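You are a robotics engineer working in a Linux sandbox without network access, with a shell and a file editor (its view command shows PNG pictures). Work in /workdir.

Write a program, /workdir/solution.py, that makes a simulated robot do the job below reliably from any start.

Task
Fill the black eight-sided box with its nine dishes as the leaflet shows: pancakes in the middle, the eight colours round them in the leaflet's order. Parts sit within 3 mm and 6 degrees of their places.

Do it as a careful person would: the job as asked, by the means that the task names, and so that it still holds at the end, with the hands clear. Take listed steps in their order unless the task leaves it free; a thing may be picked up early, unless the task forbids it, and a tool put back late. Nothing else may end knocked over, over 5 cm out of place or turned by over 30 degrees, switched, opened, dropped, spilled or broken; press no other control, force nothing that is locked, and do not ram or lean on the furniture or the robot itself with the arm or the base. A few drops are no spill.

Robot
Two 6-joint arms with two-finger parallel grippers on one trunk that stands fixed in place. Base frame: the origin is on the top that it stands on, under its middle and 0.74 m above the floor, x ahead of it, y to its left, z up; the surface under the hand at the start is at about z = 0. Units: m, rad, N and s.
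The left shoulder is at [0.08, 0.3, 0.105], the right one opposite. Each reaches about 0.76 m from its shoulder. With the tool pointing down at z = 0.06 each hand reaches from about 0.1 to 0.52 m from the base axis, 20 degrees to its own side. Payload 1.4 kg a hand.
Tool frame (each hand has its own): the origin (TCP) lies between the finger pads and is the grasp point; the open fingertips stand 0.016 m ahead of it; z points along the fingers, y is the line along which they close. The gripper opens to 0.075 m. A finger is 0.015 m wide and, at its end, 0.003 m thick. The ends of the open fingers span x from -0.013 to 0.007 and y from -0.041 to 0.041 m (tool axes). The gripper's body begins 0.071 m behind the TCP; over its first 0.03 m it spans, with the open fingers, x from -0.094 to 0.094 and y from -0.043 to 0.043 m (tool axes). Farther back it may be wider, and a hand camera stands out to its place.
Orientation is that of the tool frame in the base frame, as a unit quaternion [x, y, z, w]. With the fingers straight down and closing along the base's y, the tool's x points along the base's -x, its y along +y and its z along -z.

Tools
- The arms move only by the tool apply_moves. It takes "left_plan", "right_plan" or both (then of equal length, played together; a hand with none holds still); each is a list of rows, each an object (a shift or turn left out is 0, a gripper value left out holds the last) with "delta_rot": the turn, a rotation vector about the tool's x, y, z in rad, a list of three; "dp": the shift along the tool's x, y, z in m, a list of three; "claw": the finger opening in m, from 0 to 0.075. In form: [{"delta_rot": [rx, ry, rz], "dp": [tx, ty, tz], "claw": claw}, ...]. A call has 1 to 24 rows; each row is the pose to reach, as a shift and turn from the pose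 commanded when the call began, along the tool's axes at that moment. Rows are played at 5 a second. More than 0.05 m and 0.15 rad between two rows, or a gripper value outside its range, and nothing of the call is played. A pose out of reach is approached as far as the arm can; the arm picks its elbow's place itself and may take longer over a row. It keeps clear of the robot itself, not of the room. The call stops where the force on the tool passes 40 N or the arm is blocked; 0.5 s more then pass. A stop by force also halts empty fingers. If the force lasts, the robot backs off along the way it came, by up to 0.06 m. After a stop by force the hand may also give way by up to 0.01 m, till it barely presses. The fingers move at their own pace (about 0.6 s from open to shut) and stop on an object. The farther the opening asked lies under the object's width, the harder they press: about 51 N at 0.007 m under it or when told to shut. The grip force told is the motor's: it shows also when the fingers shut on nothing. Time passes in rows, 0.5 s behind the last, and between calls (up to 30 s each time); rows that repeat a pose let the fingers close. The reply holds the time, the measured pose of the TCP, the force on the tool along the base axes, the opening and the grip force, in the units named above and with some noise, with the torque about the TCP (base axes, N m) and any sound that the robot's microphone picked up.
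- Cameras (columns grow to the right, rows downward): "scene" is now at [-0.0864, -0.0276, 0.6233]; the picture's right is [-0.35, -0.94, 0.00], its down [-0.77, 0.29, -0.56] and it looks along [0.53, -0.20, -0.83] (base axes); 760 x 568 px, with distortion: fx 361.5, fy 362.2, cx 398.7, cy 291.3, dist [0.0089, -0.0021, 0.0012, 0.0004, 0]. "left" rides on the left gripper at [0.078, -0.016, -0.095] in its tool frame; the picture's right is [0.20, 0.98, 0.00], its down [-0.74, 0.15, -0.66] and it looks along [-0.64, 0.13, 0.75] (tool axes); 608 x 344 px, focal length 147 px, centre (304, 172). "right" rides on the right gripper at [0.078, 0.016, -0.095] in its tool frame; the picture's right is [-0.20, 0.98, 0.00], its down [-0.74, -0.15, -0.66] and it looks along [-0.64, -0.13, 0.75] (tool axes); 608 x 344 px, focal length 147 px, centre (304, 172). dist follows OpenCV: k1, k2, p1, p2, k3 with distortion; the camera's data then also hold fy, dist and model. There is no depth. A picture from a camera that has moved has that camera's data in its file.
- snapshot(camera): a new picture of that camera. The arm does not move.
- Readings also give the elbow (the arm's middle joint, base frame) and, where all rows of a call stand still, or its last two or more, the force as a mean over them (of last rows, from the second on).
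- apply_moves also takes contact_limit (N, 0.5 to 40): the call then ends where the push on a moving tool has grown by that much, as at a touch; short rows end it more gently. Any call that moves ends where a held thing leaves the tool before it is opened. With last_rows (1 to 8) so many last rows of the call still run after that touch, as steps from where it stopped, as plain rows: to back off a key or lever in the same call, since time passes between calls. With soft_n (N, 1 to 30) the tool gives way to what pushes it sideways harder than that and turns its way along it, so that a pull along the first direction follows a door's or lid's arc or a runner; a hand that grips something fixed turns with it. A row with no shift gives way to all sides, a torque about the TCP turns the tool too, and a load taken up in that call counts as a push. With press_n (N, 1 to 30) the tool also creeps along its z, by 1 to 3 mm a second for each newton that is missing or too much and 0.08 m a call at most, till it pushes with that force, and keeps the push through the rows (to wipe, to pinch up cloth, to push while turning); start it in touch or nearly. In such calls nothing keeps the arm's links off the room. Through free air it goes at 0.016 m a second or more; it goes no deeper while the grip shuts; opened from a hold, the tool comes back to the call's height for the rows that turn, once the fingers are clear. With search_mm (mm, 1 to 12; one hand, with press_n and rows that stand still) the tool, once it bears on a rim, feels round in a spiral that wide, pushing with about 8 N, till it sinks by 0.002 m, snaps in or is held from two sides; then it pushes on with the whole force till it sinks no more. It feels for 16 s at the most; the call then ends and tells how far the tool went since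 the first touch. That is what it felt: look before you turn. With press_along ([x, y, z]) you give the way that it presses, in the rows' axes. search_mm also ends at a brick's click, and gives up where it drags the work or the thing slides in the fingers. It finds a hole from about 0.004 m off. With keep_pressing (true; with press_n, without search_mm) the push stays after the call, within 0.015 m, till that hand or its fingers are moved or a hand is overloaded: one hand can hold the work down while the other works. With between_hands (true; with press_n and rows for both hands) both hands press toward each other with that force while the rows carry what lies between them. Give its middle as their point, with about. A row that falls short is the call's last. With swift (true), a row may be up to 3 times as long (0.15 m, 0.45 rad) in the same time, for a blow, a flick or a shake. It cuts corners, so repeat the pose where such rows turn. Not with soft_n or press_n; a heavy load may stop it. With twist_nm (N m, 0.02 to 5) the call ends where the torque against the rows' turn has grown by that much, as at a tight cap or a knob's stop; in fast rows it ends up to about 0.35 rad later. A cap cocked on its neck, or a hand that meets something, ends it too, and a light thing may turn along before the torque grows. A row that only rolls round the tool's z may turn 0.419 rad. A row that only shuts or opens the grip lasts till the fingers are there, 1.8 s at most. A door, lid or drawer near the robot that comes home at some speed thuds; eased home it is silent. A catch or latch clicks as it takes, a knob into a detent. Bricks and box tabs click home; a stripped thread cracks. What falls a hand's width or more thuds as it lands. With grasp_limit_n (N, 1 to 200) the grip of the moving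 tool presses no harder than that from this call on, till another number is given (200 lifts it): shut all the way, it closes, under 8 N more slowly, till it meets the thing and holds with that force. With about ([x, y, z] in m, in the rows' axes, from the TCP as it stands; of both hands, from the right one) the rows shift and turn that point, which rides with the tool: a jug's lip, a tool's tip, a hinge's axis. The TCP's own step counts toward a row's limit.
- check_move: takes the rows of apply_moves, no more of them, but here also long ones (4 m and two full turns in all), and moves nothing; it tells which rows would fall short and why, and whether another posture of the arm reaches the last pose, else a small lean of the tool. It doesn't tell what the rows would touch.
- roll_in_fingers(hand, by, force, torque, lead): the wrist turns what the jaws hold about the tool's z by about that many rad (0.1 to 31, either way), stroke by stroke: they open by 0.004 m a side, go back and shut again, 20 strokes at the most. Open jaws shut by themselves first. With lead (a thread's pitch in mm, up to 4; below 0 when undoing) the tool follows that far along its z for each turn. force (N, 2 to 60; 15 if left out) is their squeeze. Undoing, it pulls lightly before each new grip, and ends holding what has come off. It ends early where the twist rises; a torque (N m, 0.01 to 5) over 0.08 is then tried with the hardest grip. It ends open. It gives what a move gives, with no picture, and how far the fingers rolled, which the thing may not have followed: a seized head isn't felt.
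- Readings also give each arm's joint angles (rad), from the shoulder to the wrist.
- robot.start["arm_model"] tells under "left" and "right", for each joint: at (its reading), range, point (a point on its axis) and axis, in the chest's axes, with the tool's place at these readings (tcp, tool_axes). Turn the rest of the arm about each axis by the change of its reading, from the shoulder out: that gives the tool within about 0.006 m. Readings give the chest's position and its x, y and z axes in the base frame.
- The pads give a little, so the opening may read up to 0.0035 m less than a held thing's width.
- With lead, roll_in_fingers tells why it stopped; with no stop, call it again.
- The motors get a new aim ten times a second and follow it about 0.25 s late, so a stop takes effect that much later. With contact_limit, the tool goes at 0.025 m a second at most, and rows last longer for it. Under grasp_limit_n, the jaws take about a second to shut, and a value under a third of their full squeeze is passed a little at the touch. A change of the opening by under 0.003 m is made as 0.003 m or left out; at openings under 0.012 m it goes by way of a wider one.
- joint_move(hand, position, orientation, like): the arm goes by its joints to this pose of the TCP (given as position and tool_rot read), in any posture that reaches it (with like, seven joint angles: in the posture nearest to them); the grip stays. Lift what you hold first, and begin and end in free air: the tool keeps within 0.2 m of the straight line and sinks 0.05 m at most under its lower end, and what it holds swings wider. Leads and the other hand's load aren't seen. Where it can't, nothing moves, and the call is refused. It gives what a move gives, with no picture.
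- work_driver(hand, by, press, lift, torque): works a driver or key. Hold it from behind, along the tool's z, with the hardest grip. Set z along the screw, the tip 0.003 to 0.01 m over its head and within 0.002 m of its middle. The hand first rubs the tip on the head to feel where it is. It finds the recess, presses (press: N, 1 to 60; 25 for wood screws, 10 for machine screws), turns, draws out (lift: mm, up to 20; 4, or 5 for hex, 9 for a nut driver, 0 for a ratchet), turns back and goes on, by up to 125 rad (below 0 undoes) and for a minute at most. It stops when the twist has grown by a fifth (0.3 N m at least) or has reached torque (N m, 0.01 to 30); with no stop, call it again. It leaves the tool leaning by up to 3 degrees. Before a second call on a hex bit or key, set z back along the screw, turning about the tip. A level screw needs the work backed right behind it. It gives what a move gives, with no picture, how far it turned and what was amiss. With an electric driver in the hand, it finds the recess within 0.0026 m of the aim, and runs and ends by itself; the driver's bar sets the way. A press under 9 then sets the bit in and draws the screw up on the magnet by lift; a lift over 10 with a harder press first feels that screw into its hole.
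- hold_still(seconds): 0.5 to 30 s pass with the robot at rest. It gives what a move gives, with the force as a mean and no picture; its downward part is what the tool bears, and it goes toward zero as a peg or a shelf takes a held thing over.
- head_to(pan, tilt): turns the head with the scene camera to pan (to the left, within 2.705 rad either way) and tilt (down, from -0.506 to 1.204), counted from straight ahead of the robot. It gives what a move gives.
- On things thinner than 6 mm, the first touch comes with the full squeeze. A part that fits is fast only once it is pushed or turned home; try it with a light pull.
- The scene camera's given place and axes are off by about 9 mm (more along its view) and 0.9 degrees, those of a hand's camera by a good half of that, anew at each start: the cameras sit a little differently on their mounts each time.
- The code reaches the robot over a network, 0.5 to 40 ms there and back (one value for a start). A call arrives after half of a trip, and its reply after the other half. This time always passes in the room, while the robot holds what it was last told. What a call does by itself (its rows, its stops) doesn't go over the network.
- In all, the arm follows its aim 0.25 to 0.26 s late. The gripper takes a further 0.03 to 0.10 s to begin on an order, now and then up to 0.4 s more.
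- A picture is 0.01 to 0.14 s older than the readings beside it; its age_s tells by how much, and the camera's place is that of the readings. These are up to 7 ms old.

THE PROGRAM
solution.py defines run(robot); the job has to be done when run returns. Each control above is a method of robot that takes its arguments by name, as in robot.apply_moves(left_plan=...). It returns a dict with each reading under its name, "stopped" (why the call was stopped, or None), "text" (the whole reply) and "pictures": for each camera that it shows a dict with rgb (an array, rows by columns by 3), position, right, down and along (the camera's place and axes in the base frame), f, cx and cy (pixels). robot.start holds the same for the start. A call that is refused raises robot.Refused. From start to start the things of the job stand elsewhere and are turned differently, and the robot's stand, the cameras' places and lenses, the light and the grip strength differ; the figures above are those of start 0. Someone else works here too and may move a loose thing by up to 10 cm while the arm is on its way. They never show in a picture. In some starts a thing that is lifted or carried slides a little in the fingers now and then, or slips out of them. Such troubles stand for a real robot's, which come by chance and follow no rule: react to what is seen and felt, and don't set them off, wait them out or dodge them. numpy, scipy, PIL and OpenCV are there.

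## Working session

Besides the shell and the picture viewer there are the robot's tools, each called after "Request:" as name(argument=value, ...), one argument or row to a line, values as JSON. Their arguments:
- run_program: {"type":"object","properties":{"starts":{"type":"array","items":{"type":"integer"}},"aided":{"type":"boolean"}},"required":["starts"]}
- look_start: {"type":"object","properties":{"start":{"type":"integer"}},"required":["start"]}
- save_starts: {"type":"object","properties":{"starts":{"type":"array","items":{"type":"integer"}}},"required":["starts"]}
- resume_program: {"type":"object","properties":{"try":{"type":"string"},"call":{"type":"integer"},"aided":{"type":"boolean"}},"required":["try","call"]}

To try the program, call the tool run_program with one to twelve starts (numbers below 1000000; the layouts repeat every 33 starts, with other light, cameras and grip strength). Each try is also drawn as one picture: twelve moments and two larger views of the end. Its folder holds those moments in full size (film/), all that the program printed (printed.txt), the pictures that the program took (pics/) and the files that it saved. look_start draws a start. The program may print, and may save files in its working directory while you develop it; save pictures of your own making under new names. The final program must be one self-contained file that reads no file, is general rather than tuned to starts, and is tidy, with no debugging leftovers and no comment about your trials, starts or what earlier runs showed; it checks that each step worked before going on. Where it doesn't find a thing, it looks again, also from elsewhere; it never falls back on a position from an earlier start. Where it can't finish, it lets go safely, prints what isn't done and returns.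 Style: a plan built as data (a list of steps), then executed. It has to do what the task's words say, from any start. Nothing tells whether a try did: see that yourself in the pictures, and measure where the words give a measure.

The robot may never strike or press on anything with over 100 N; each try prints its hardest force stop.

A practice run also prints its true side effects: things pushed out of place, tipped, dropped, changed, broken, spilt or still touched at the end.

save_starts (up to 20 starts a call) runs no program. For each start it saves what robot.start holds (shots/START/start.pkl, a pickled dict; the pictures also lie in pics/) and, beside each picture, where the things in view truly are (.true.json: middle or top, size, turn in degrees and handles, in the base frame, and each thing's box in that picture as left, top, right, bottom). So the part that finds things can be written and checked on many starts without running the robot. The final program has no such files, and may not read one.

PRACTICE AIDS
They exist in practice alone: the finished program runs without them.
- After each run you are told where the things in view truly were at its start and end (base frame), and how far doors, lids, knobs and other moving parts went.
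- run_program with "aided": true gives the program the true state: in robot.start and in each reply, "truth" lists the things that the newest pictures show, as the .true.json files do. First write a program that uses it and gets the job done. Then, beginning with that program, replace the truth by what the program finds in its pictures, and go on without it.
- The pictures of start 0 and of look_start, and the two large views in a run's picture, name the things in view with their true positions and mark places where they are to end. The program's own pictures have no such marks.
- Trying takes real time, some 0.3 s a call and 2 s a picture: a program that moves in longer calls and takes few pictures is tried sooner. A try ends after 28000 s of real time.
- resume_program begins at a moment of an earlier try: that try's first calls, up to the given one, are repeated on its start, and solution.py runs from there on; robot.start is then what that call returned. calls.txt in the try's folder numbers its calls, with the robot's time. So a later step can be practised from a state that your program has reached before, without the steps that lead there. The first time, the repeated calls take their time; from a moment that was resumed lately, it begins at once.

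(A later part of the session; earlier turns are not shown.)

```bash
cd /workdir && ls && wc -l src/* && cat build.sh && cat src/a_base.py
```

```text
__pycache__
arm0.py
build.sh
edge.py
exp1.py
kin.py
pics
runs
shots
solution.py
src
start0
tmp
  266 src/a_base.py
  281 src/b_vision.py
  341 src/c_world.py
  144 src/d_arm.py
  451 src/e_job.py
  100 src/z_debug.py
 1583 total
#!/bin/sh
cd /workdir
if [ "$1" = final ]; then cat src/[a-y]_*.py > solution.py; else cat src/[a-z]_*.py > solution.py; fi
python3 -m py_compile solution.py && wc -l solution.py
"""Fill the eight-sided lacquer box with its nine dishes, as the leaflet shows.

The box, the dishes and the fingers are matched to the pictures as edge models. A Kalman
filter keeps their poses together with the errors of the arms and the cameras. Each dish is held by
its top between two parallel walls and steered into its cell by the hand's camera.
"""
import itertools
from collections import namedtuple
from contextlib import suppress
from functools import lru_cache, reduce

import cv2
import numpy as np
from scipy.optimize import linear_sum_assignment
from scipy.spatial import ConvexHull, cKDTree
from scipy.spatial.transform import Rotation
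from scipy.special import ndtr

# The leaflet's view from above, clockwise from the far side.
RING = ('carrot', 'cucumber', 'beef', 'egg yolk', 'red cabbage', 'radish', 'red pepper', 'black mushroom')
DISHES = RING + ('pancake',)
HANDS = ('left', 'right')

# Each food's log colour (red, green, blue) against that of its dish's rim: in shade, and in glare.
FOOD_COLOURS = {
    'carrot': ((-0.07, -0.76, -1.47), (0.10, -0.37, -0.72)),
    'cucumber': ((-0.74, -0.55, -1.03), (-0.28, -0.12, -0.53)),
    'beef': ((-0.73, -1.17, -1.33), (-0.42, -0.78, -0.87)),
    'egg yolk': ((0.12, -0.17, -1.61), (0.21, -0.01, -0.67)),
    'red cabbage': ((-0.92, -1.41, -0.81), (-0.52, -0.93, -0.34)),
    'radish': ((-0.09, -0.18, -0.14), (0.41, 0.32, 0.38)),
    'red pepper': ((-0.10, -1.43, -1.48), (0.03, -0.90, -0.84)),
    'black mushroom': ((-1.58, -1.67, -1.63), (-0.70, -0.75, -0.67)),
    'pancake': ((-0.27, -0.43, -0.56), (0.23, 0.08, -0.03)),
}

# Sizes in m.
BOX_OUTER, BOX_INNER, BOX_HUB, BOX_TOP, BOX_FLOOR = 0.095, 0.0872, 0.0294, 0.0283, 0.0097
WEDGE_LENGTH, WEDGE_WIDTH, WEDGE_TOP = 0.0553, 0.0681, 0.0328
CUP_APOTHEM, CUP_TOP = 0.028, 0.0467
DISH_WALL, DISH_FOOT = 0.0033, 0.003
TRAY_FLOOR, CELL_RADIUS = 0.005, 0.0581
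FINGERTIP = np.array([0.002, 0.0, 0.016])
OPEN, HOLDING, SHUT = 0.075, 0.054, 0.04
GRIP_DEPTH, CARRY_HEIGHT = 0.011, 0.061


class Trouble(Exception):
    """A step did not work."""


# ---------------------------------------------------------------- poses

def skew(v):
    return np.array([[0, -v[2], v[1]], [v[2], 0, -v[0]], [-v[1], v[0], 0]], float)


def turn(v):
    angle, K = np.linalg.norm(v) + 1e-12, skew(v)
    return np.eye(3) + np.sin(angle) / angle * K + (1 - np.cos(angle)) / angle ** 2 * K @ K


def pose(R=np.eye(3), p=(0, 0, 0)):
    T = np.eye(4)
    T[:3, :3], T[:3, 3] = R, p
    return T


def flat(x=0.0, y=0.0, z=0.0, yaw=0.0):
    return pose(turn([0, 0, yaw]), [x, y, z])


def inv(T):
    return pose(T[:3, :3].T, -T[:3, :3].T @ T[:3, 3])


def at(T, points):
    return np.asarray(points) @ T[:3, :3].T + T[:3, 3]


def nudge(v):
    return pose(turn(v[3:]), v[:3])


def twist(T):
    return np.r_[T[:3, 3], Rotation.from_matrix(T[:3, :3]).as_rotvec()]


def adjoint(T):
    R = T[:3, :3]
    A = np.zeros((6, 6))
    A[:3, :3], A[:3, 3:], A[3:, 3:] = R, skew(T[:3, 3]) @ R, R
    return A


def raised(T, by):
    return flat(z=by) @ T


def yaw_of(T):
    return np.arctan2(T[1, 0], T[0, 0])


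def lean_of(T):
    return np.arccos(np.clip(T[2, 2], -1, 1))


def slant_of(T):
    """For a pose in a camera's frame, the angle between its upright and the way to the camera."""
    return np.arccos(-T[:3, 2] @ T[:3, 3] / np.linalg.norm(T[:3, 3]))


def wrap(angle, period=2 * np.pi):
    return (angle + period / 2) % period - period / 2


def spread(shift, lean, yaw=None, height=None):
    """Six sizes of a pose error, from mm and degrees."""
    yaw, height = lean if yaw is None else yaw, shift if height is None else height
    return np.r_[np.array([shift, shift, height]) / 1000, np.radians([lean, lean, yaw])]


# ---------------------------------------------------------------- models

class Shape:
    """Edges cut into short pieces, and convex solids that hide what lies behind them.

    An edge's gain tells how much it counts in a fit; those of gain 1 must be found for it to hold.
    The rim holds points that are all of one colour.
    """

    def __init__(self, edges, solids, outline=None, top=0.0, period=2 * np.pi, piece=0.004, rim=np.zeros((0, 3))):
        ends, gain = [], []
        for a, b, g in edges:
            points = np.linspace(a, b, max(1, round(np.linalg.norm(np.subtract(b, a)) / piece)) + 1)
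            ends += list(zip(points[:-1], points[1:]))
            gain += [g] * (len(points) - 1)
        self.ends, self.gain = np.array(ends), np.array(gain, float)
        planes = [np.unique(ConvexHull(s).equations.round(7), axis=0) for s in solids]
        self.planes = np.array([np.resize(p, (max(map(len, planes)), 4)) for p in planes])
        corners = np.vstack(solids)
        self.middle = (corners.min(0) + corners.max(0)) / 2
        self.radius = np.linalg.norm(corners - self.middle, axis=1).max()
        self.outline, self.top, self.period, self.rim = outline, top, period, rim

    def hides(self, T, points):
        """Which points lie behind this shape at the pose T, all in the camera's frame."""
        middle = at(T, self.middle)
        along = points @ middle / np.linalg.norm(points, axis=1)
        near = np.nonzero(middle @ middle - along ** 2 < self.radius ** 2)[0]
        normals = self.planes[..., :3].transpose(1, 0, 2)
        start = (normals @ inv(T)[:3, 3] + self.planes[..., 3].T + 1e-4)[..., None]
        rate = normals @ (points[near] @ T[:3, :3]).T + 1e-12
        enter = np.where(rate < 0, -start / rate, 0).max(0)
        leave = np.where(rate > 0, -start / rate, 1).min(0)
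        hidden = np.zeros(len(points), bool)
        hidden[near] = (enter < np.minimum(leave, 1)).any(0)
        return hidden


def octagon(apothem):
    angles = np.radians(22.5 + 45 * np.arange(8))
    return apothem / np.cos(np.pi / 8) * np.c_[np.cos(angles), np.sin(angles)]


def wedge(inset=0.0):
    """A side dish's outline; x points to its long wall."""
    x, slope = WEDGE_LENGTH / 2 - inset, np.tan(np.pi / 8)
    wide = WEDGE_WIDTH / 2 - inset * (slope + 1 / np.cos(np.pi / 8))
    slim = wide - 2 * x * slope
    return np.array([[x, -wide], [x, wide], [-x, slim], [-x, -slim]])


def oblong(length, width):
    return np.array([[1, -1], [1, 1], [-1, 1], [-1, -1]]) * [length / 2, width / 2]


def level(outline, z):
    return np.c_[outline, np.full(len(outline), z)]


def prism(outline, low, high):
    return np.vstack([level(outline, low), level(outline, high)])


def loop(outline, z, gain):
    corners = level(outline, z)
    return [(a, b, gain) for a, b in zip(corners, np.roll(corners, -1, 0))]


def vessel(outer, inner, foot, floor, top):
    sides = zip(outer, np.roll(outer, -1, 0), np.roll(inner, -1, 0), inner)
    return [prism(np.array(side), foot, top) for side in sides] + [prism(outer, foot, floor)]


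def dish_shape(outer, inner, food, top, period):
    edges = loop(outer, top, 1) + loop(inner, top, 1) + loop(outer, DISH_FOOT, 0.9) + loop(inner, food, 0)
    edges += [(a, b, 0.5) for a, b in zip(level(outer, DISH_FOOT), level(outer, top))]
    rim = [np.linspace(a, b, round(np.linalg.norm(b - a) / 0.003), False) for a, b, _ in loop((outer + inner) / 2, top, 0)]
    return Shape(edges, vessel(outer, inner, DISH_FOOT, food, top), outer, top, period, rim=np.vstack(rim))


def box_shape():
    outer, inner, rib = octagon(BOX_OUTER), octagon(BOX_INNER), BOX_FLOOR + 0.0004
    edges = loop(outer, BOX_TOP, 1) + loop(outer, 0, 0.7) + loop(inner, BOX_TOP, 0.4) + loop(inner, BOX_FLOOR, 0.2)
    for side in (-0.00075, 0.00075):
        edges += loop(octagon(BOX_HUB + side), rib, 0.15)
        for a, b in zip(octagon(BOX_HUB), inner):
            aside = side * np.array([-a[1], a[0]]) / np.linalg.norm(a)
            edges.append((np.r_[a + aside, rib], np.r_[b + aside, rib], 0.15))
    return Shape(edges, vessel(outer, inner, 0, BOX_FLOOR, BOX_TOP), outer, BOX_TOP, np.pi / 4, 0.005)


@lru_cache(maxsize=None)
def hand_shape(width):
    """Both fingers at this opening, and the gripper's body, in the tool's frame."""
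    corners = dict(tip=(7.0, 0, 16), toe=(-3.4, 0, 16), far=(-20.4, 0.8, -0.5), farther=(-51.5, 2.6, -37),
                   root=(8.2, 3.5, -60.9), nail=(7.0, 2.9, 16), knee=(7.3, 7.6, -11), heel=(7.5, 25.1, -53.1),
                   waist=(7.4, 1.3, -11), flank=(-29.4, 1.4, -11), toe_back=(-3.4, 2, 16), flank_back=(-29.4, 3.4, -11),
                   root_back=(7.6, 25.1, -60.9), rear=(-65, 3.5, -60.9), rear_back=(-65, 12, -60.9))
    lines = ('tip toe', 'toe far', 'far farther', 'tip root', 'tip nail', 'nail knee', 'knee heel')
    parts = ('tip toe far nail knee waist flank toe_back flank_back',
             'knee waist flank flank_back farther heel root root_back rear rear_back')
    edges, solids = [], [prism(oblong(0.1, 0.15) - [0.042, 0], -0.2, -0.061)]
    for side in (1, -1):
        place = {name: (np.array(p) / 1000 + [0, width / 2, 0]) * [1, side, 1] for name, p in corners.items()}
        edges += [(place[a], place[b], 0.5 if b == 'root' else 1) for a, b in map(str.split, lines)]
        solids += [np.array([place[name] for name in part.split()]) for part in parts]
    return Shape(edges, solids, piece=0.003)


def arm_shape(joints):
    """Blocks round an arm's links, from the places of its joints."""
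    cube = prism(oblong(0.085, 0.085), -0.0425, 0.0425)
    return Shape([(joints[0], joints[0] + 0.001, 0)], [np.vstack([a + cube, b + cube]) for a, b in zip(joints, joints[1:])])


BOX = box_shape()
WEDGE = dish_shape(wedge(), wedge(DISH_WALL), 0.024, WEDGE_TOP, 2 * np.pi)
CUP = dish_shape(octagon(CUP_APOTHEM), octagon(CUP_APOTHEM - DISH_WALL), 0.035, CUP_TOP, np.pi / 4)
CELLS = [flat(z=BOX_FLOOR, yaw=k * BOX.period) @ flat(CELL_RADIUS) for k in range(8)]
SHAPES = {'box': BOX, 'pancake': CUP, **dict.fromkeys(RING, WEDGE)}


def normals_of(outline):
    run = np.roll(outline, -1, 0) - outline
    return run @ [[0, -1], [1, 0]] / (np.linalg.norm(run, axis=1)[:, None] + 1e-12)


def outside(outline, points):
    """How far points lie outside a convex outline; below zero inside it."""
    normals = normals_of(outline)
    return (points @ normals.T - (normals * outline).sum(1)).max(-1)


def footprint(outline, T, z=0.0):
    return at(T, level(outline, z))[:, :2]


def gap(a, b, shifts=np.zeros(2)):
    """The room between two convex outlines, for each shift of the first; below zero where they overlap."""
    normals = np.vstack([normals_of(a), normals_of(b)])
    first, second, moved = a @ normals.T, b @ normals.T, shifts @ normals.T
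    return np.maximum(second.min(0) - first.max(0) - moved, first.min(0) - second.max(0) + moved).max(-1)
```

```bash
cd /workdir && cat src/b_vision.py
```

```text
# ---------------------------------------------------------------- pictures

# What a fit's quality loses per squared standard deviation from the guess.
STRAY_COST = 0.003


class View:
    """One picture and its lens."""

    def __init__(self, picture):
        self.rgb = cv2.GaussianBlur(np.asarray(picture['rgb'], np.float32), (0, 0), 0.5)
        self.focal = np.array([picture['f'], picture.get('fy', picture['f'])])
        self.centre = np.array([picture['cx'], picture['cy']]) - 0.5
        self.dist = np.array(picture.get('dist', np.zeros(5)), float)
        axes = np.array([picture['right'], picture['down'], picture['along']]).T
        self.told = pose(Rotation.from_matrix(axes).as_matrix(), picture['position'])
        grey = self.rgb.mean(-1)
        sharp, soft = (np.hypot(*np.gradient(g)) for g in (grey, cv2.GaussianBlur(grey, (0, 0), 1.5)))
        crest = sharp >= np.minimum(cv2.dilate(sharp, np.ones((1, 3))), cv2.dilate(sharp, np.ones((3, 1))))
        crest &= soft > np.percentile(soft, 96)
        self.blur = 1.42 / np.sqrt(np.clip(np.median(sharp[crest] / soft[crest]), 1.65, 2.35) ** 2 - 1)

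    def project(self, points):
        x, y = np.moveaxis(points[..., :2] / np.maximum(points[..., 2:], 1e-3), -1, 0)
        k1, k2, p1, p2, k3 = self.dist
        r = np.minimum(x * x + y * y, 4)
        scale = 1 + r * (k1 + r * (k2 + r * k3))
        u = x * scale + 2 * p1 * x * y + p2 * (r + 2 * x * x)
        v = y * scale + 2 * p2 * x * y + p1 * (r + 2 * y * y)
        return np.stack([u, v], -1) * self.focal + self.centre

    def shows(self, points):
        uv = self.project(points)
        return ((uv > 4) & (uv < np.array(self.rgb.shape[1::-1]) - 5)).all(-1) & (points[..., 2] > 0.03)

    def visible(self, points, bodies):
        points = points[self.shows(points)]
        for shape, T in bodies:
            points = points[~shape.hides(T, points)] if len(points) else points
        return points

    def colours(self, uv):
        where = uv.reshape(len(uv), -1, 2).astype(np.float32)
        rgb = cv2.remap(self.rgb, where, None, cv2.INTER_LINEAR, borderMode=cv2.BORDER_REPLICATE)
        return rgb.reshape(uv.shape[:-1] + (3,))


class Edges:
    """The visible edge pieces of the first of some bodies (shape, pose in the camera's frame).

    A short cut across a piece is explained as blurred steps of unknown height, one for each model
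    edge that it meets. So thin rims and close neighbours do not pull an edge aside.
    """
    STEP, HALF = 0.75, 6

    def __init__(self, view, bodies):
        self.view, self.pose = view, bodies[0][1]
        self.rim = view.project(view.visible(at(self.pose, bodies[0][0].rim), bodies))
        ends = np.vstack([at(T, shape.ends) for shape, T in bodies])
        gain = np.zeros(len(ends))
        gain[:len(bodies[0][0].gain)] = bodies[0][0].gain
        points = ends.mean(1)
        uv = view.project(points)
        own = uv[gain > 0]
        keep = np.nonzero(view.shows(points) & ((uv > own.min(0) - 9) & (uv < own.max(0) + 9)).all(1))[0]
        for shape, T in bodies:
            keep = keep[~shape.hides(T, points[keep])]
        uv, gain = view.project(ends[keep]), gain[keep]
        middle, run = uv.mean(1), uv[:, 1] - uv[:, 0]
        size = np.linalg.norm(run, axis=1) + 1e-9
        tangent = run / size[:, None]
        used = (gain > 0) & (size > 0.7)
        self.points, self.gain, self.size = points[keep][used], gain[used], size[used]
        self.length = self.size[self.gain == 1].sum()
        if used.sum() < 28:
            self.length = 0.0
            return
        self.middle, self.normal = middle[used], tangent[used] @ [[0, 1], [-1, 0]]
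        self.taps = run[used][:, None] * np.array([-0.33, 0, 0.33])[:, None]

        near = cKDTree(middle).query(self.middle, k=28)[1]
        offsets = uv[near] - self.middle[:, None, None]
        a, b = ((offsets * axis[:, None, None]).sum(-1) for axis in (tangent[used], self.normal))
        meets = a[..., 0] * a[..., 1] < 0
        where = b[..., 0] + (b[..., 1] - b[..., 0]) * a[..., 0] / np.where(meets, a[..., 0] - a[..., 1], 1)
        where = np.where(meets & (np.abs(where) < 6), where, 99)
        first = np.argsort(np.abs(where), axis=1)[:, :5]
        near, where = np.take_along_axis(near, first, 1), np.take_along_axis(where, first, 1)
        slant = np.maximum(np.abs((tangent[near] * tangent[used][:, None]).sum(-1)), 0.3)
        x = (self.across()[:, None] - where[:, None]) * slant[:, None] / view.blur
        self.steps = self.window(ndtr(x))
        moving = (gain[near] > 0) & (slant > 0.9)
        self.slopes = self.window(np.exp(-x * x / 2) / (np.sqrt(2 * np.pi) * view.blur) * moving[:, None])
        back = self.steps.transpose(0, 2, 1)
        inverse = np.linalg.inv(back @ self.steps + 0.01 * np.eye(5))
        self.heights, self.apart = inverse @ back, 1 / inverse[:, 0, 0]
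        self.weight = self.gain * np.minimum(self.size / 4, 1)

    def window(self, cuts):
        """Cuts without their mean, fading towards their ends."""
        fade = np.exp(-(self.across() / 5) ** 2)[:, None]
        return (cuts - (cuts * fade).sum(-2, keepdims=True) / fade.sum()) * np.sqrt(fade)

    def across(self, extra=0):
        return self.STEP * np.arange(-self.HALF - extra, self.HALF + extra + 1)

    def cuts(self, extra=0):
        line = self.across(extra)[:, None, None] * self.normal[:, None, None]
        return self.view.colours(self.middle[:, None, None] + self.taps[:, None] + line).mean(2)

    def rates(self):
        """Pixels across each piece per shift and turn of the body, in the body's axes."""
        P, n = self.points, self.normal * self.view.focal
        push = np.c_[n, -(n * P[:, :2]).sum(1) / P[:, 2]] / P[:, 2:] @ self.pose[:3, :3]
        return np.c_[push, np.cross(at(inv(self.pose), P), push)]

    def matches(self, reach):
        """How clearly each piece shows a step of its own, from 0 to 1, when it is slid across its edge."""
        y = np.lib.stride_tricks.sliding_window_view(self.cuts(int(reach / self.STEP)), 2 * self.HALF + 1, axis=1)
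        y = self.window(y.transpose(0, 3, 1, 2).reshape(len(y), y.shape[-1], -1))
        height = self.heights @ y
        own, rest = self.apart[:, None] * height[:, 0] ** 2, ((y - self.steps @ height) ** 2).sum(1)
        own, rest = (power.reshape(len(y), -1, 3).sum(-1) for power in (own, rest))
        return own / (own + 200 + 2 * rest)

    def patchiness(self):
        """How far the rim is from being of one colour."""
        if len(self.rim) < 8:
            return 0.0
        light = np.log(self.view.colours(self.rim) + 15)
        light -= np.median(light, axis=0)
        return np.minimum(np.linalg.norm(light - 0.8 * light.mean(-1, keepdims=True), axis=-1), 0.6).mean()

    def modes(self, root, tries, off=np.zeros(6)):
        """Distinct steps of the pose that lay the pieces on edges, the best first.

        The pose may be off by root times a vector of about unit size. Many such vectors are drawn,
        and each is moved on by pulling every piece to the clearest match near it.
        """
        A = self.rates() @ root
        match = self.matches(min(30.0, 3 * np.sqrt((A * A).sum(1).max()) + 1.6))
        pieces, places = np.arange(len(A)), np.arange(match.shape[1])
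        pairs = (A[:, :, None] * A[:, None]).reshape(len(A), -1)
        z = np.random.default_rng(0).standard_normal((tries, 6)) * np.linspace(0, 1, tries)[:, None] ** 0.3

        def index():
            return np.clip(np.round(z @ A.T / self.STEP).astype(int) + len(places) // 2, 0, len(places) - 1)

        for reach in (4, 2.5, 1.5) if tries > 1 else (2, 1.2):
            near = np.clip(places[:, None] + np.arange(-5, 6), 0, len(places) - 1)
            pull = match[:, near] * np.exp(-(self.STEP * (near - places[:, None]) / reach) ** 2)
            aims = self.STEP * (near[places, pull.argmax(-1)] - len(places) // 2)
            pull = pull.max(-1) * self.weight[:, None]
            for _ in range(3):
                aim, weight = aims[pieces, index()], pull[pieces, index()]
                z = np.linalg.solve((weight @ pairs).reshape(-1, 6, 6) + np.eye(6), ((weight * aim) @ A - off)[..., None])[..., 0]
        score = np.average(match[pieces, index()], 1, self.weight) - STRAY_COST * ((z + off) ** 2).sum(1)
        while score.max() > 0:
            best = z[score.argmax()]
            yield root @ best
            score[np.abs((z - best) @ A.T).max(1) < 1.5] = 0

    def fine(self):
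        """Shifts to a fraction of a pixel, and their weights."""
        y = self.window(self.cuts())
        height = self.heights @ y
        rest = y - self.steps @ height
        change = -self.slopes @ height
        change -= self.steps @ (self.heights @ change)
        power = (change * change).sum((1, 2)) + 1e-6
        shifts = np.clip((change * rest).sum((1, 2)) / power, -1.5, 1.5)
        noise = 4 + ((rest - change * shifts[:, None, None]) ** 2).sum(2).mean(1)
        return shifts, 0.25 * self.weight / (0.15 ** 2 + 2 * noise / power)

    def quality(self):
        return np.average(self.matches(0)[:, 0], weights=self.weight) - 0.5 * self.patchiness()


Fit = namedtuple('Fit', 'pose rest information quality length')


def fit(view, shape, guess, doubt, others=(), riders=(), tries=1):
    """Fit a shape's pose in the camera's frame within the doubt (a covariance) about the guess."""
    def beside(other, T):
        a, b = at(guess, shape.middle), at(T, other.middle)
        da, db = np.linalg.norm(a), np.linalg.norm(b)
        widths = np.arcsin(np.minimum([shape.radius / da, other.radius / db], 1)).sum()
        return np.arccos(np.clip(a @ b / da / db, -1, 1)) < widths + 0.05

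    def edges_at(T):
        return Edges(view, [(shape, T)] + others + [(s, T @ own) for s, own in riders])

    def refined(T):
        for stage in range(4):
            edges, off = edges_at(T), twist(inv(guess) @ T)
            if edges.length < 25:
                return Fit(T, None, None, 0.0, 0.0)
            if stage == 0:
                T = T @ nudge(next(edges.modes(root, 1, np.linalg.solve(root, off)), np.zeros(6)))
                continue
            J, (shifts, weights), step = edges.rates(), edges.fine(), np.zeros(6)
            for _ in range(5):
                trusted = weights / (1 + ((shifts - J @ step) / 0.4) ** 2)
                information, pull = (J.T * trusted) @ J, J.T @ (trusted * shifts)
                step = np.linalg.solve(information + prior, pull - prior @ off)
            T = T @ nudge(step)
        information += np.diag(spread(100, 60) ** -2.0)
        quality = edges.quality() - STRAY_COST * off @ prior @ off
        return Fit(T, np.linalg.solve(information, pull) - step, information, quality, edges.length)

    others, prior, root = [body for body in others if beside(*body)], np.linalg.inv(doubt), np.linalg.cholesky(doubt)
    edges = edges_at(guess)
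    steps = itertools.islice(edges.modes(root, 200), tries) if edges.length >= 25 else ()
    return max((refined(guess @ nudge(step)) for step in steps), key=lambda found: found.quality,
               default=Fit(guess, None, None, 0.0, 0.0))


def sightings(view, camera, shape):
    """Places on the table where a picture, redrawn as from above, has edges like this shape's rim."""
    is_dish = shape in (WEDGE, CUP)
    cell, z = (0.002, TRAY_FLOOR) if is_dish else (0.004, 0.0)
    x, y = np.meshgrid(np.arange(0.02, 0.62, cell), np.arange(-0.78, 0.4, cell), indexing='ij')
    points = at(inv(camera), np.stack([x, y, np.full_like(x, z + shape.top * (1 if is_dish else 0.5))], -1))
    shown = view.shows(points) & (np.linalg.norm(points, axis=-1) < 0.0032 * view.focal[0])
    light = np.log(view.colours(view.project(points)) + 12)
    if is_dish:
        gx, gy = np.gradient(light, axis=(0, 1))
        moments = np.dstack([m.sum(-1) * shown for m in (gx * gx - gy * gy, 2 * gx * gy, gx * gx + gy * gy)])
        straight, diagonal, power = cv2.split(cv2.GaussianBlur(moments, (0, 0), 0.6))
        features = [straight / (power + 0.005), diagonal / (power + 0.005)]
    else:
        green = light[..., 1]
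        features = [shown * g for g in np.gradient(5 * np.clip(green - np.percentile(green[shown], 65), -0.9, -0.3))]
    size = int(shape.radius / cell) + 4
    grid = cell * np.moveaxis(np.mgrid[-size:size + 1, -size:size + 1], 0, -1)
    best, yaws = np.zeros(x.shape), np.zeros(x.shape)
    for yaw in np.arange(0, shape.period, 0.13 if is_dish else 0.05):
        distance = outside(footprint(shape.outline, flat(yaw=yaw)), grid) / cell
        nx, ny = np.gradient(distance)
        band = np.exp(-((distance + 0.8 * is_dish) / 1.5) ** 2)
        kernels = (band * (nx * nx - ny * ny), band * 2 * nx * ny) if is_dish else (band * nx, band * ny)
        score = sum(cv2.filter2D(f, -1, k / band.sum()) for f, k in zip(features, kernels))
        yaws[score > best] = yaw
        best = np.maximum(best, score)
    places = []
    while len(places) < (16 if shape is WEDGE else 3) and best.max() > 0.12:
        i = np.unravel_index(best.argmax(), best.shape)
        places.append(flat(x[i], y[i], z, yaws[i]))
        best[np.hypot(x - x[i], y - y[i]) < 0.3 * shape.radius] = 0
    return places


def lookalikes(shape, T):
    """The poses at which a shape has nearly the same outline: a wedge is almost a triangle."""
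    angles = np.radians([0, 112.5, -112.5] if shape is WEDGE else [0])
    return [T @ flat(0.0045, yaw=angle) @ flat(-0.0045) for angle in angles]


def food_misses(view, shape, T, others):
    """How unlike each dish's colours are those at this pose in the camera's frame; None if they are hidden."""
    grid = np.mgrid[-0.03:0.03:0.002, -0.03:0.03:0.002].reshape(2, -1).T
    colours = []
    for points in (level(grid[outside(shape.outline, grid) < -0.007], shape.top - 0.008), shape.rim):
        shown = view.visible(at(T, points), [(shape, T), *others])
        if len(shown) < 0.5 * len(points):
            return None
        colours.append(np.log(np.median(view.colours(view.project(shown)), axis=0) + 8))
    food, rim = colours
    misses = dict.fromkeys(DISHES, 1.0)
    for name in DISHES:
        if SHAPES[name] is shape and rim[1] - rim[0] > -0.05:
            tones = np.linspace(*FOOD_COLOURS[name], 20) - (food - rim)
            misses[name] = np.linalg.norm(tones - 0.65 * tones.mean(1, keepdims=True), axis=1).min()
    return misses


def may_be(name, misses, margin):
    """Whether a dish's colours are like this one's, and within a margin of the likest."""
    return misses[name] < min(0.3, min(misses.values())) + margin
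```

```bash
cd /workdir && cat src/c_world.py
```

```text
# ---------------------------------------------------------------- what is where

class Chain:
    """An arm's joints as the robot reckons them."""
    JOINTS = [0, 1, 3, 4, 5, 6]

    def __init__(self, start, hand):
        model = start['arm_model'][hand]
        chest = pose(np.transpose(start['chest axes']), start['chest position'])
        self.zero, self.limits, points, axes = (np.array(model[k])[self.JOINTS] for k in ('at', 'range', 'point', 'axis'))
        self.points, self.axes = at(chest, points), axes @ chest[:3, :3].T / np.linalg.norm(axes, axis=1)[:, None]
        self.screws = np.c_[np.cross(self.points, self.axes), self.axes]
        self.tool = chest @ pose(Rotation.from_matrix(np.transpose(model['tool_axes'])).as_matrix(), model['tcp'])

    def forward(self, q):
        """The tool's pose, and its shift and turn per joint angle in its own axes."""
        T, screws = np.eye(4), []
        for point, axis, screw, angle in zip(self.points, self.axes, self.screws, q - self.zero):
            screws.append(adjoint(T) @ screw)
            R = turn(axis * angle)
            T = T @ pose(R, point - R @ point)
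        T = T @ self.tool
        return T, adjoint(inv(T)) @ np.transpose(screws)

    def skeleton(self, q):
        """The places of the joints from the base to the wrist, and of the tool."""
        T, places = np.eye(4), []
        for point, axis, angle in zip(self.points, self.axes, q - self.zero):
            places.append(at(T, point))
            T = T @ pose(turn(axis * angle), point - turn(axis * angle) @ point)
        return places[:4] + [at(T, self.tool[:3, 3])]

    def inverse(self, T, q):
        """The joint angles near q that give this pose, or None."""
        for _ in range(12):
            reached, J = self.forward(q)
            error = twist(inv(reached) @ T)
            if np.abs(error).max() < 1e-5:
                return q
            step = np.linalg.solve(J.T @ J + 1e-7 * np.eye(6), J.T @ error)
            q = q + step * min(1, 0.6 / np.abs(step).max())
        return None

    def polar(self, T):
        """A place's bearing and distance from the arm's upright axis."""
        x, y = T[:2, 3] - self.points[0, :2]
        return np.arctan2(y, x), np.hypot(x, y)


class Estimate(namedtuple('Estimate', 'pose rates')):
    """A pose, and its shift and turn in its own axes per unknown of the filter."""

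    def then(self, other):
        return Estimate(self.pose @ other.pose, adjoint(inv(other.pose)) @ self.rates + other.rates)

    def inverse(self):
        return Estimate(inv(self.pose), -adjoint(self.pose) @ self.rates)


class World:
    """A Kalman filter over the things' poses and the errors of the arms and the cameras.

    A thing's pose is kept in the frame of what carries it: the table, the box or a hand.
    """
    ARM_ERRORS = {'base': spread(10, 0.9), 'wrist': spread(2, 0.6), 'play': spread(0.8, 0.25),
                  'mount': spread(3.5, 0.35, height=5.5), 'offsets': np.array([10, 30, 30, 60, 40, 50]) / 1000}
    FOUND, SURE, CLEAR = 0.44, 0.53, 0.72

    def __init__(self, start):
        names = ['scene'] + list(SHAPES) + [(hand, part) for hand in HANDS for part in self.ARM_ERRORS]
        self.rows = {name: slice(6 * i, 6 * i + 6) for i, name in enumerate(names)}
        self.cov = np.zeros((6 * len(names), 6 * len(names)))
        self.value, self.carrier, self.misses, self.lost, self.vacated = {}, {}, {}, set(SHAPES), []
        self.chain = {hand: Chain(start, hand) for hand in HANDS}
        self.joints = {hand: self.chain[hand].zero for hand in HANDS}
        self.width = {hand: start[hand + '_width'] for hand in HANDS}
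        self.mount = {hand: inv(self.chain[hand].tool) @ View(start['pictures'][hand]).told for hand in HANDS}
        self.reset('scene', View(start['pictures']['scene']).told, spread(7, 0.8, height=12))
        for hand, (part, sizes) in itertools.product(HANDS, self.ARM_ERRORS.items()):
            self.reset((hand, part), {'mount': self.mount[hand], 'offsets': np.zeros(6)}.get(part, np.eye(4)), sizes)

    def reset(self, name, value, sizes):
        self.value[name] = value
        self.cov[self.rows[name]] = self.cov[:, self.rows[name]] = 0
        self.loosen(name, sizes)

    def loosen(self, name, sizes):
        self.cov[self.rows[name], self.rows[name]] += np.diag(sizes ** 2)

    def put(self, name, carrier, T, sizes):
        self.carrier[name] = carrier
        self.lost.discard(name)
        self.reset(name, T, sizes)

    def lose(self, *names):
        """Take things as gone from where they were."""
        for name in set(names) - self.lost:
            if self.carrier[name] in HANDS:
                self.stand(name, self.where(name), spread(30, 20))
            self.lost.add(name)

    def moved(self, hand, q):
        """Take new joint readings. The arm's play is drawn anew as far as it has gone."""
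        way = np.abs(q - self.joints[hand]).max()
        self.joints[hand] = q
        if way > 0.002:
            keep, play = 0.93 * np.exp(-way / 0.4), (hand, 'play')
            self.value[play] = nudge(keep * twist(self.value[play]))
            self.cov[self.rows[play]] *= keep
            self.cov[:, self.rows[play]] *= keep
            self.loosen(play, np.sqrt(1 - keep ** 2) * self.ARM_ERRORS['play'])
            self.loosen((hand, 'offsets'), np.full(6, 0.001 * np.sqrt(way)))

    def unknown(self, name):
        T, J = self.value[name], np.eye(6)
        if name[1] == 'offsets':
            T, J = self.chain[name[0]].forward(self.joints[name[0]] + T)
        rates = np.zeros((6, len(self.cov)))
        rates[:, self.rows[name]] = J
        return Estimate(T, rates)

    def estimate(self, name):
        """Where a thing or a hand's tool is, in the table's frame."""
        if name == 'table':
            return Estimate(np.eye(4), np.zeros((6, len(self.cov))))
        if name in HANDS:
            return reduce(Estimate.then, (self.unknown((name, part)) for part in ('base', 'offsets', 'wrist', 'play')))
        return self.estimate(self.carrier[name]).then(self.unknown(name))

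    def camera(self, name):
        return self.unknown(name) if name == 'scene' else self.estimate(name).then(self.unknown((name, 'mount')))

    def seen_from(self, camera, name):
        return self.camera(camera).inverse().then(self.estimate(name))

    def where(self, name):
        return self.estimate(name).pose

    def known(self, names=SHAPES):
        return [name for name in names if name not in self.lost and self.carrier[name] not in self.lost]

    def riders(self, name):
        return [rider for rider, carrier in self.carrier.items() if carrier == name and rider not in self.lost]

    def outline(self, name):
        return footprint(SHAPES[name].outline, self.where(name), SHAPES[name].top)

    @staticmethod
    def floor(name):
        """The errors of a fit that come from the model and not from the picture's grain."""
        return spread(0.2, 0.4, 0.2) if name in DISHES else spread(0.15, 0.12)

    def upsets(self, name):
        """The covariances of what may have befallen a thing, from slight to gross."""
        if name not in SHAPES:
            return []
        if self.carrier[name] in HANDS:
            jaws = adjoint(inv(self.value[name]) @ flat(*FINGERTIP))
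            slide = jaws @ np.diag(np.r_[0.004, 0, 0.005, 0, 0.16, 0] ** 2) @ jaws.T
            return [0.1 * slide, slide + np.diag(spread(0.3, 0.3) ** 2)]
        sizes = (spread(3, 0, 4, 0), spread(6, 8)) if name in DISHES else (spread(2, 0, 1, 0), spread(7, 0, 4, 0))
        return [np.diag(size ** 2) for size in sizes]

    def measure(self, camera, name, found):
        """Take in a fit. Where it is far from what was expected, the thing or the arm has been upset."""
        noise = np.linalg.inv(found.information) + np.diag(self.floor(name) ** 2)
        guess, J = self.seen_from(camera, name)
        miss, doubt = twist(inv(guess) @ found.pose) + found.rest, J @ self.cov @ J.T + noise
        if name in SHAPES and miss @ np.linalg.solve(doubt, miss) > 30:
            fitting = (upset for upset in self.upsets(name) if miss @ np.linalg.solve(doubt + upset, miss) < 30)
            self.cov[self.rows[name], self.rows[name]] += next(fitting, np.diag(spread(15, 20) ** 2))
            if camera in HANDS and self.carrier[name] != camera:
                self.loosen((camera, 'play'), 2 * self.ARM_ERRORS['play'])
        before, step = dict(self.value), np.zeros(len(self.cov))
        for _ in range(3):
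            guess, J = self.seen_from(camera, name)
            gain = np.linalg.solve(J @ self.cov @ J.T + noise, J @ self.cov).T
            step = gain @ (twist(inv(guess) @ found.pose) + found.rest + J @ step)
            for key, value in before.items():
                change = step[self.rows[key]]
                self.value[key] = value + change if value.ndim == 1 else value @ nudge(change)
        keep = np.eye(len(self.cov)) - gain @ J
        self.cov = keep @ self.cov @ keep.T + gain @ noise @ gain.T

    def bodies(self, camera):
        """The shapes before a camera, each with its pose in the camera's frame."""
        back = inv(self.camera(camera).pose)
        bodies = {name: (SHAPES[name], back @ self.where(name)) for name in self.known()}
        if camera in HANDS:
            bodies[camera] = hand_shape(round(self.width[camera], 4)), back @ self.where(camera)
        else:
            bodies.update({hand: (arm_shape(self.chain[hand].skeleton(self.joints[hand])), back) for hand in HANDS})
        return bodies

    def track(self, view, camera, name, insist=False):
        """Fit a thing, or the camera's own fingers, near where it should be. Tells if it is there."""
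        others = self.bodies(camera)
        shape, guess = others.pop(name)
        riders = [(others.pop(rider)[0], self.value[rider]) for rider in self.riders(name)]
        others, J = list(others.values()), self.seen_from(camera, name).rates
        doubt = 2 * J @ self.cov @ J.T + np.diag(spread(0.5, 0.5) ** 2)
        vague = np.trace(doubt[:3, :3]) > 0.006 ** 2
        found = fit(view, shape, guess, doubt, others, riders, 3 if vague else 1)
        for upset in self.upsets(name) if insist else ():
            if found.quality < self.CLEAR or self.carrier[name] in HANDS:
                wide = fit(view, shape, guess, doubt + upset, others, riders, 3)
                clash = name in DISHES and self.clash(shape, self.camera(camera).pose @ wide.pose, name) > 0.0018
                if wide.quality > max(found.quality + 0.08, self.SURE - 0.03) and not clash:
                    found = wide
        if found.quality < (self.SURE if vague else self.FOUND):
            return False
        misses = food_misses(view, shape, found.pose, others) if vague and name in DISHES else None
        if misses and not may_be(name, misses, 0.2):
            return False
        self.measure(camera, name, found)
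        return True

    def observe(self, view, camera, wanted=(), most=4):
        """Follow the wanted things and the largest others in a picture. Tells which were seen.

        A thing that should be in plain view of a hand's camera and is not there counts as lost.
        """
        if camera in HANDS:
            self.moved(camera, self.chain[camera].inverse(view.told @ inv(self.mount[camera]), self.joints[camera]))
        bodies, size, plain = self.bodies(camera), {}, set()
        for name in self.known():
            shape, T = bodies[name]
            points = at(T, shape.ends[shape.gain == 1].mean(1))
            share = len(view.visible(points, [body for n, body in bodies.items() if n != name])) / len(points)
            pixels = share * view.focal[0] * shape.radius / np.linalg.norm(points, axis=1).mean()
            crowded = self.carrier[name] == 'box'
            if share > (0.25 if name in DISHES else 0.1) and pixels > (13 if name in DISHES else 8):
                size[name] = pixels
            if share > (0.85 if name in DISHES else 0.6) and pixels > 22 and slant_of(T) < (0.8 if crowded else 1.1):
                plain.add(name)
        names = [n for i, n in enumerate(sorted(size, key=size.get, reverse=True)) if i < most or n in wanted]
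        seen = {name for name in names if self.track(view, camera, name, name in wanted and size[name] > 13)}
        if len(seen.intersection(self.riders('box'))) >= 2:
            seen.add('box')
        for name in names if camera in HANDS else ():
            if name in plain - seen and name in self.known() and self.carrier[name] not in HANDS:
                if name not in wanted and self.track(view, camera, name, True):
                    seen.add(name)
                else:
                    self.lose(name)
        return seen.intersection(self.known())

    def review(self, view, camera, names):
        """Lose those standing dishes whose food, over the last pictures, is more like another's."""
        bodies = self.bodies(camera)
        for name in self.known(DISHES):
            if name in names and self.carrier[name] not in HANDS and slant_of(bodies[name][1]) < 0.8:
                misses = food_misses(view, *bodies[name], [body for n, body in bodies.items() if n != name])
                if misses and min(misses.values()) < 0.3:
                    self.misses[name] = {food: (miss + self.misses[name][food]) / 2 for food, miss in misses.items()}
                if not may_be(name, self.misses[name], 0.08):
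                    self.lose(name)

    def faces_right(self, view, camera, name):
        """Whether a close picture shows a dish turned as it is taken to be."""
        others = self.bodies(camera)
        shape, guess = others.pop(name)
        doubt = np.diag(spread(2, 1, 4, 1) ** 2)
        fits = [fit(view, shape, T, doubt, list(others.values()), tries=2) for T in lookalikes(shape, guess)]
        return np.argmax([found.quality for found in fits]) == 0

    def in_box(self, T):
        return 'box' not in self.lost and outside(self.outline('box'), T[:2, 3]) < 0

    def on_tray(self, name):
        T = self.where(name)
        return self.carrier[name] == 'table' and abs(T[2, 3] - TRAY_FLOOR) < 0.002 and lean_of(T) < 0.03

    def tray_floors(self):
        """On each side of the box, the outline of the level ground on which dishes stand or have stood."""
        outlines = self.vacated + [self.outline(name) for name in self.known(DISHES) if self.on_tray(name)]
        sides = [[o for o in outlines if side * (o[0, 1] - self.where('box')[1, 3]) > 0] for side in (1, -1)]
        return [points[ConvexHull(points).vertices] for points in (np.vstack(side) for side in sides if side)]

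    def stand(self, name, T, sizes):
        """Take a thing as standing level at about this pose."""
        carrier, height = ('table', 0.0) if name == 'box' else ('box', BOX_FLOOR) if self.in_box(T) else ('table', TRAY_FLOOR)
        T = inv(self.where(carrier)) @ T
        self.put(name, carrier, flat(T[0, 3], T[1, 3], height, yaw_of(T)), sizes)

    def search(self, view, camera):
        """Look for the lost things all over a picture: first the box, then the dishes."""
        if 'box' in self.lost:
            self.search_box(view, camera)
        if self.lost and 'box' not in self.lost:
            self.search_dishes(view, camera)

    def search_box(self, view, camera):
        C, others = self.camera(camera).pose, list(self.bodies(camera).values())
        guesses = sightings(view, C, BOX)
        if 'box' in self.value:
            last = self.where('box')
            guesses = [last] + [flat(*T[:3, 3], yaw_of(last) + wrap(yaw_of(T) - yaw_of(last), BOX.period)) for T in guesses]
        riders = [(SHAPES[rider], self.value[rider]) for rider in self.riders('box')]
        fits = [fit(view, BOX, inv(C) @ T, np.diag(spread(7, 1, 4, 6) ** 2), others, riders, 2) for T in guesses]
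        for found in sorted(fits, key=lambda found: found.quality)[-1:]:
            if found.quality > self.SURE:
                self.stand('box', C @ found.pose, spread(30, 0.25, 20, 0.4))
                self.measure(camera, 'box', found)

    def search_dishes(self, view, camera):
        """Fit the lost dishes where they were, in the box's cells, and wherever the picture suggests one."""
        C, others, fits = self.camera(camera).pose, list(self.bodies(camera).values()), []
        for shape, cells in ((CUP, [flat(z=BOX_FLOOR)]), (WEDGE, CELLS)):
            lost = [name for name in DISHES if name in self.lost and SHAPES[name] is shape]
            if lost:
                likely = [self.where(name) for name in lost if name in self.value] + [self.where('box') @ T for T in cells]
                guesses = [(T, spread(1.5, 0.7, 2, 1)) for T in likely]
                guesses += [(T, spread(4, 1, 5, 6)) for place in sightings(view, C, shape) for T in lookalikes(shape, place)]
                fits += [(shape, fit(view, shape, inv(C) @ T, np.diag(sizes ** 2), others, tries=2))
                         for T, sizes in guesses if self.clash(shape, T) < 0.012]
        for shape, found in sorted(fits, key=lambda pair: -pair[1].quality):
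            T = self.camera(camera).pose @ found.pose
            whole = view.shows(at(found.pose, shape.rim)).all() and slant_of(found.pose) < 1.05
            if found.quality < self.SURE or not whole or self.clash(shape, T) > 0.0028:
                continue
            misses = food_misses(view, shape, found.pose, self.bodies(camera).values())
            if misses and self.lost and found.length > 0.75 * Edges(view, [(shape, found.pose)]).length:
                name = min(self.lost, key=misses.get)
                if may_be(name, misses, 0.08):
                    self.stand(name, T, spread(30, 2, 20, 4) if name in self.value else spread(30, 0.25, 20, 0.4))
                    self.misses[name] = misses
                    self.measure(camera, name, found)

    def clash(self, shape, T, but=None):
        """How deep a dish at this pose would reach into a standing one, or into the box's wall."""
        points, depths = at(T, np.vstack([shape.ends[:, 0], shape.middle])), [0.0]
        for name in self.known():
            if name != but and self.carrier[name] not in HANDS:
                local = at(inv(self.where(name)), points)
                inside = [-outside(SHAPES[name].outline, local[:, :2]), SHAPES[name].top - local[:, 2], local[:, 2] + 0.01]
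                if name == 'box':
                    inside.append(outside(octagon(BOX_INNER), local[:, :2]))
                depths.append(np.min(inside, axis=0).max())
        return max(depths)
```

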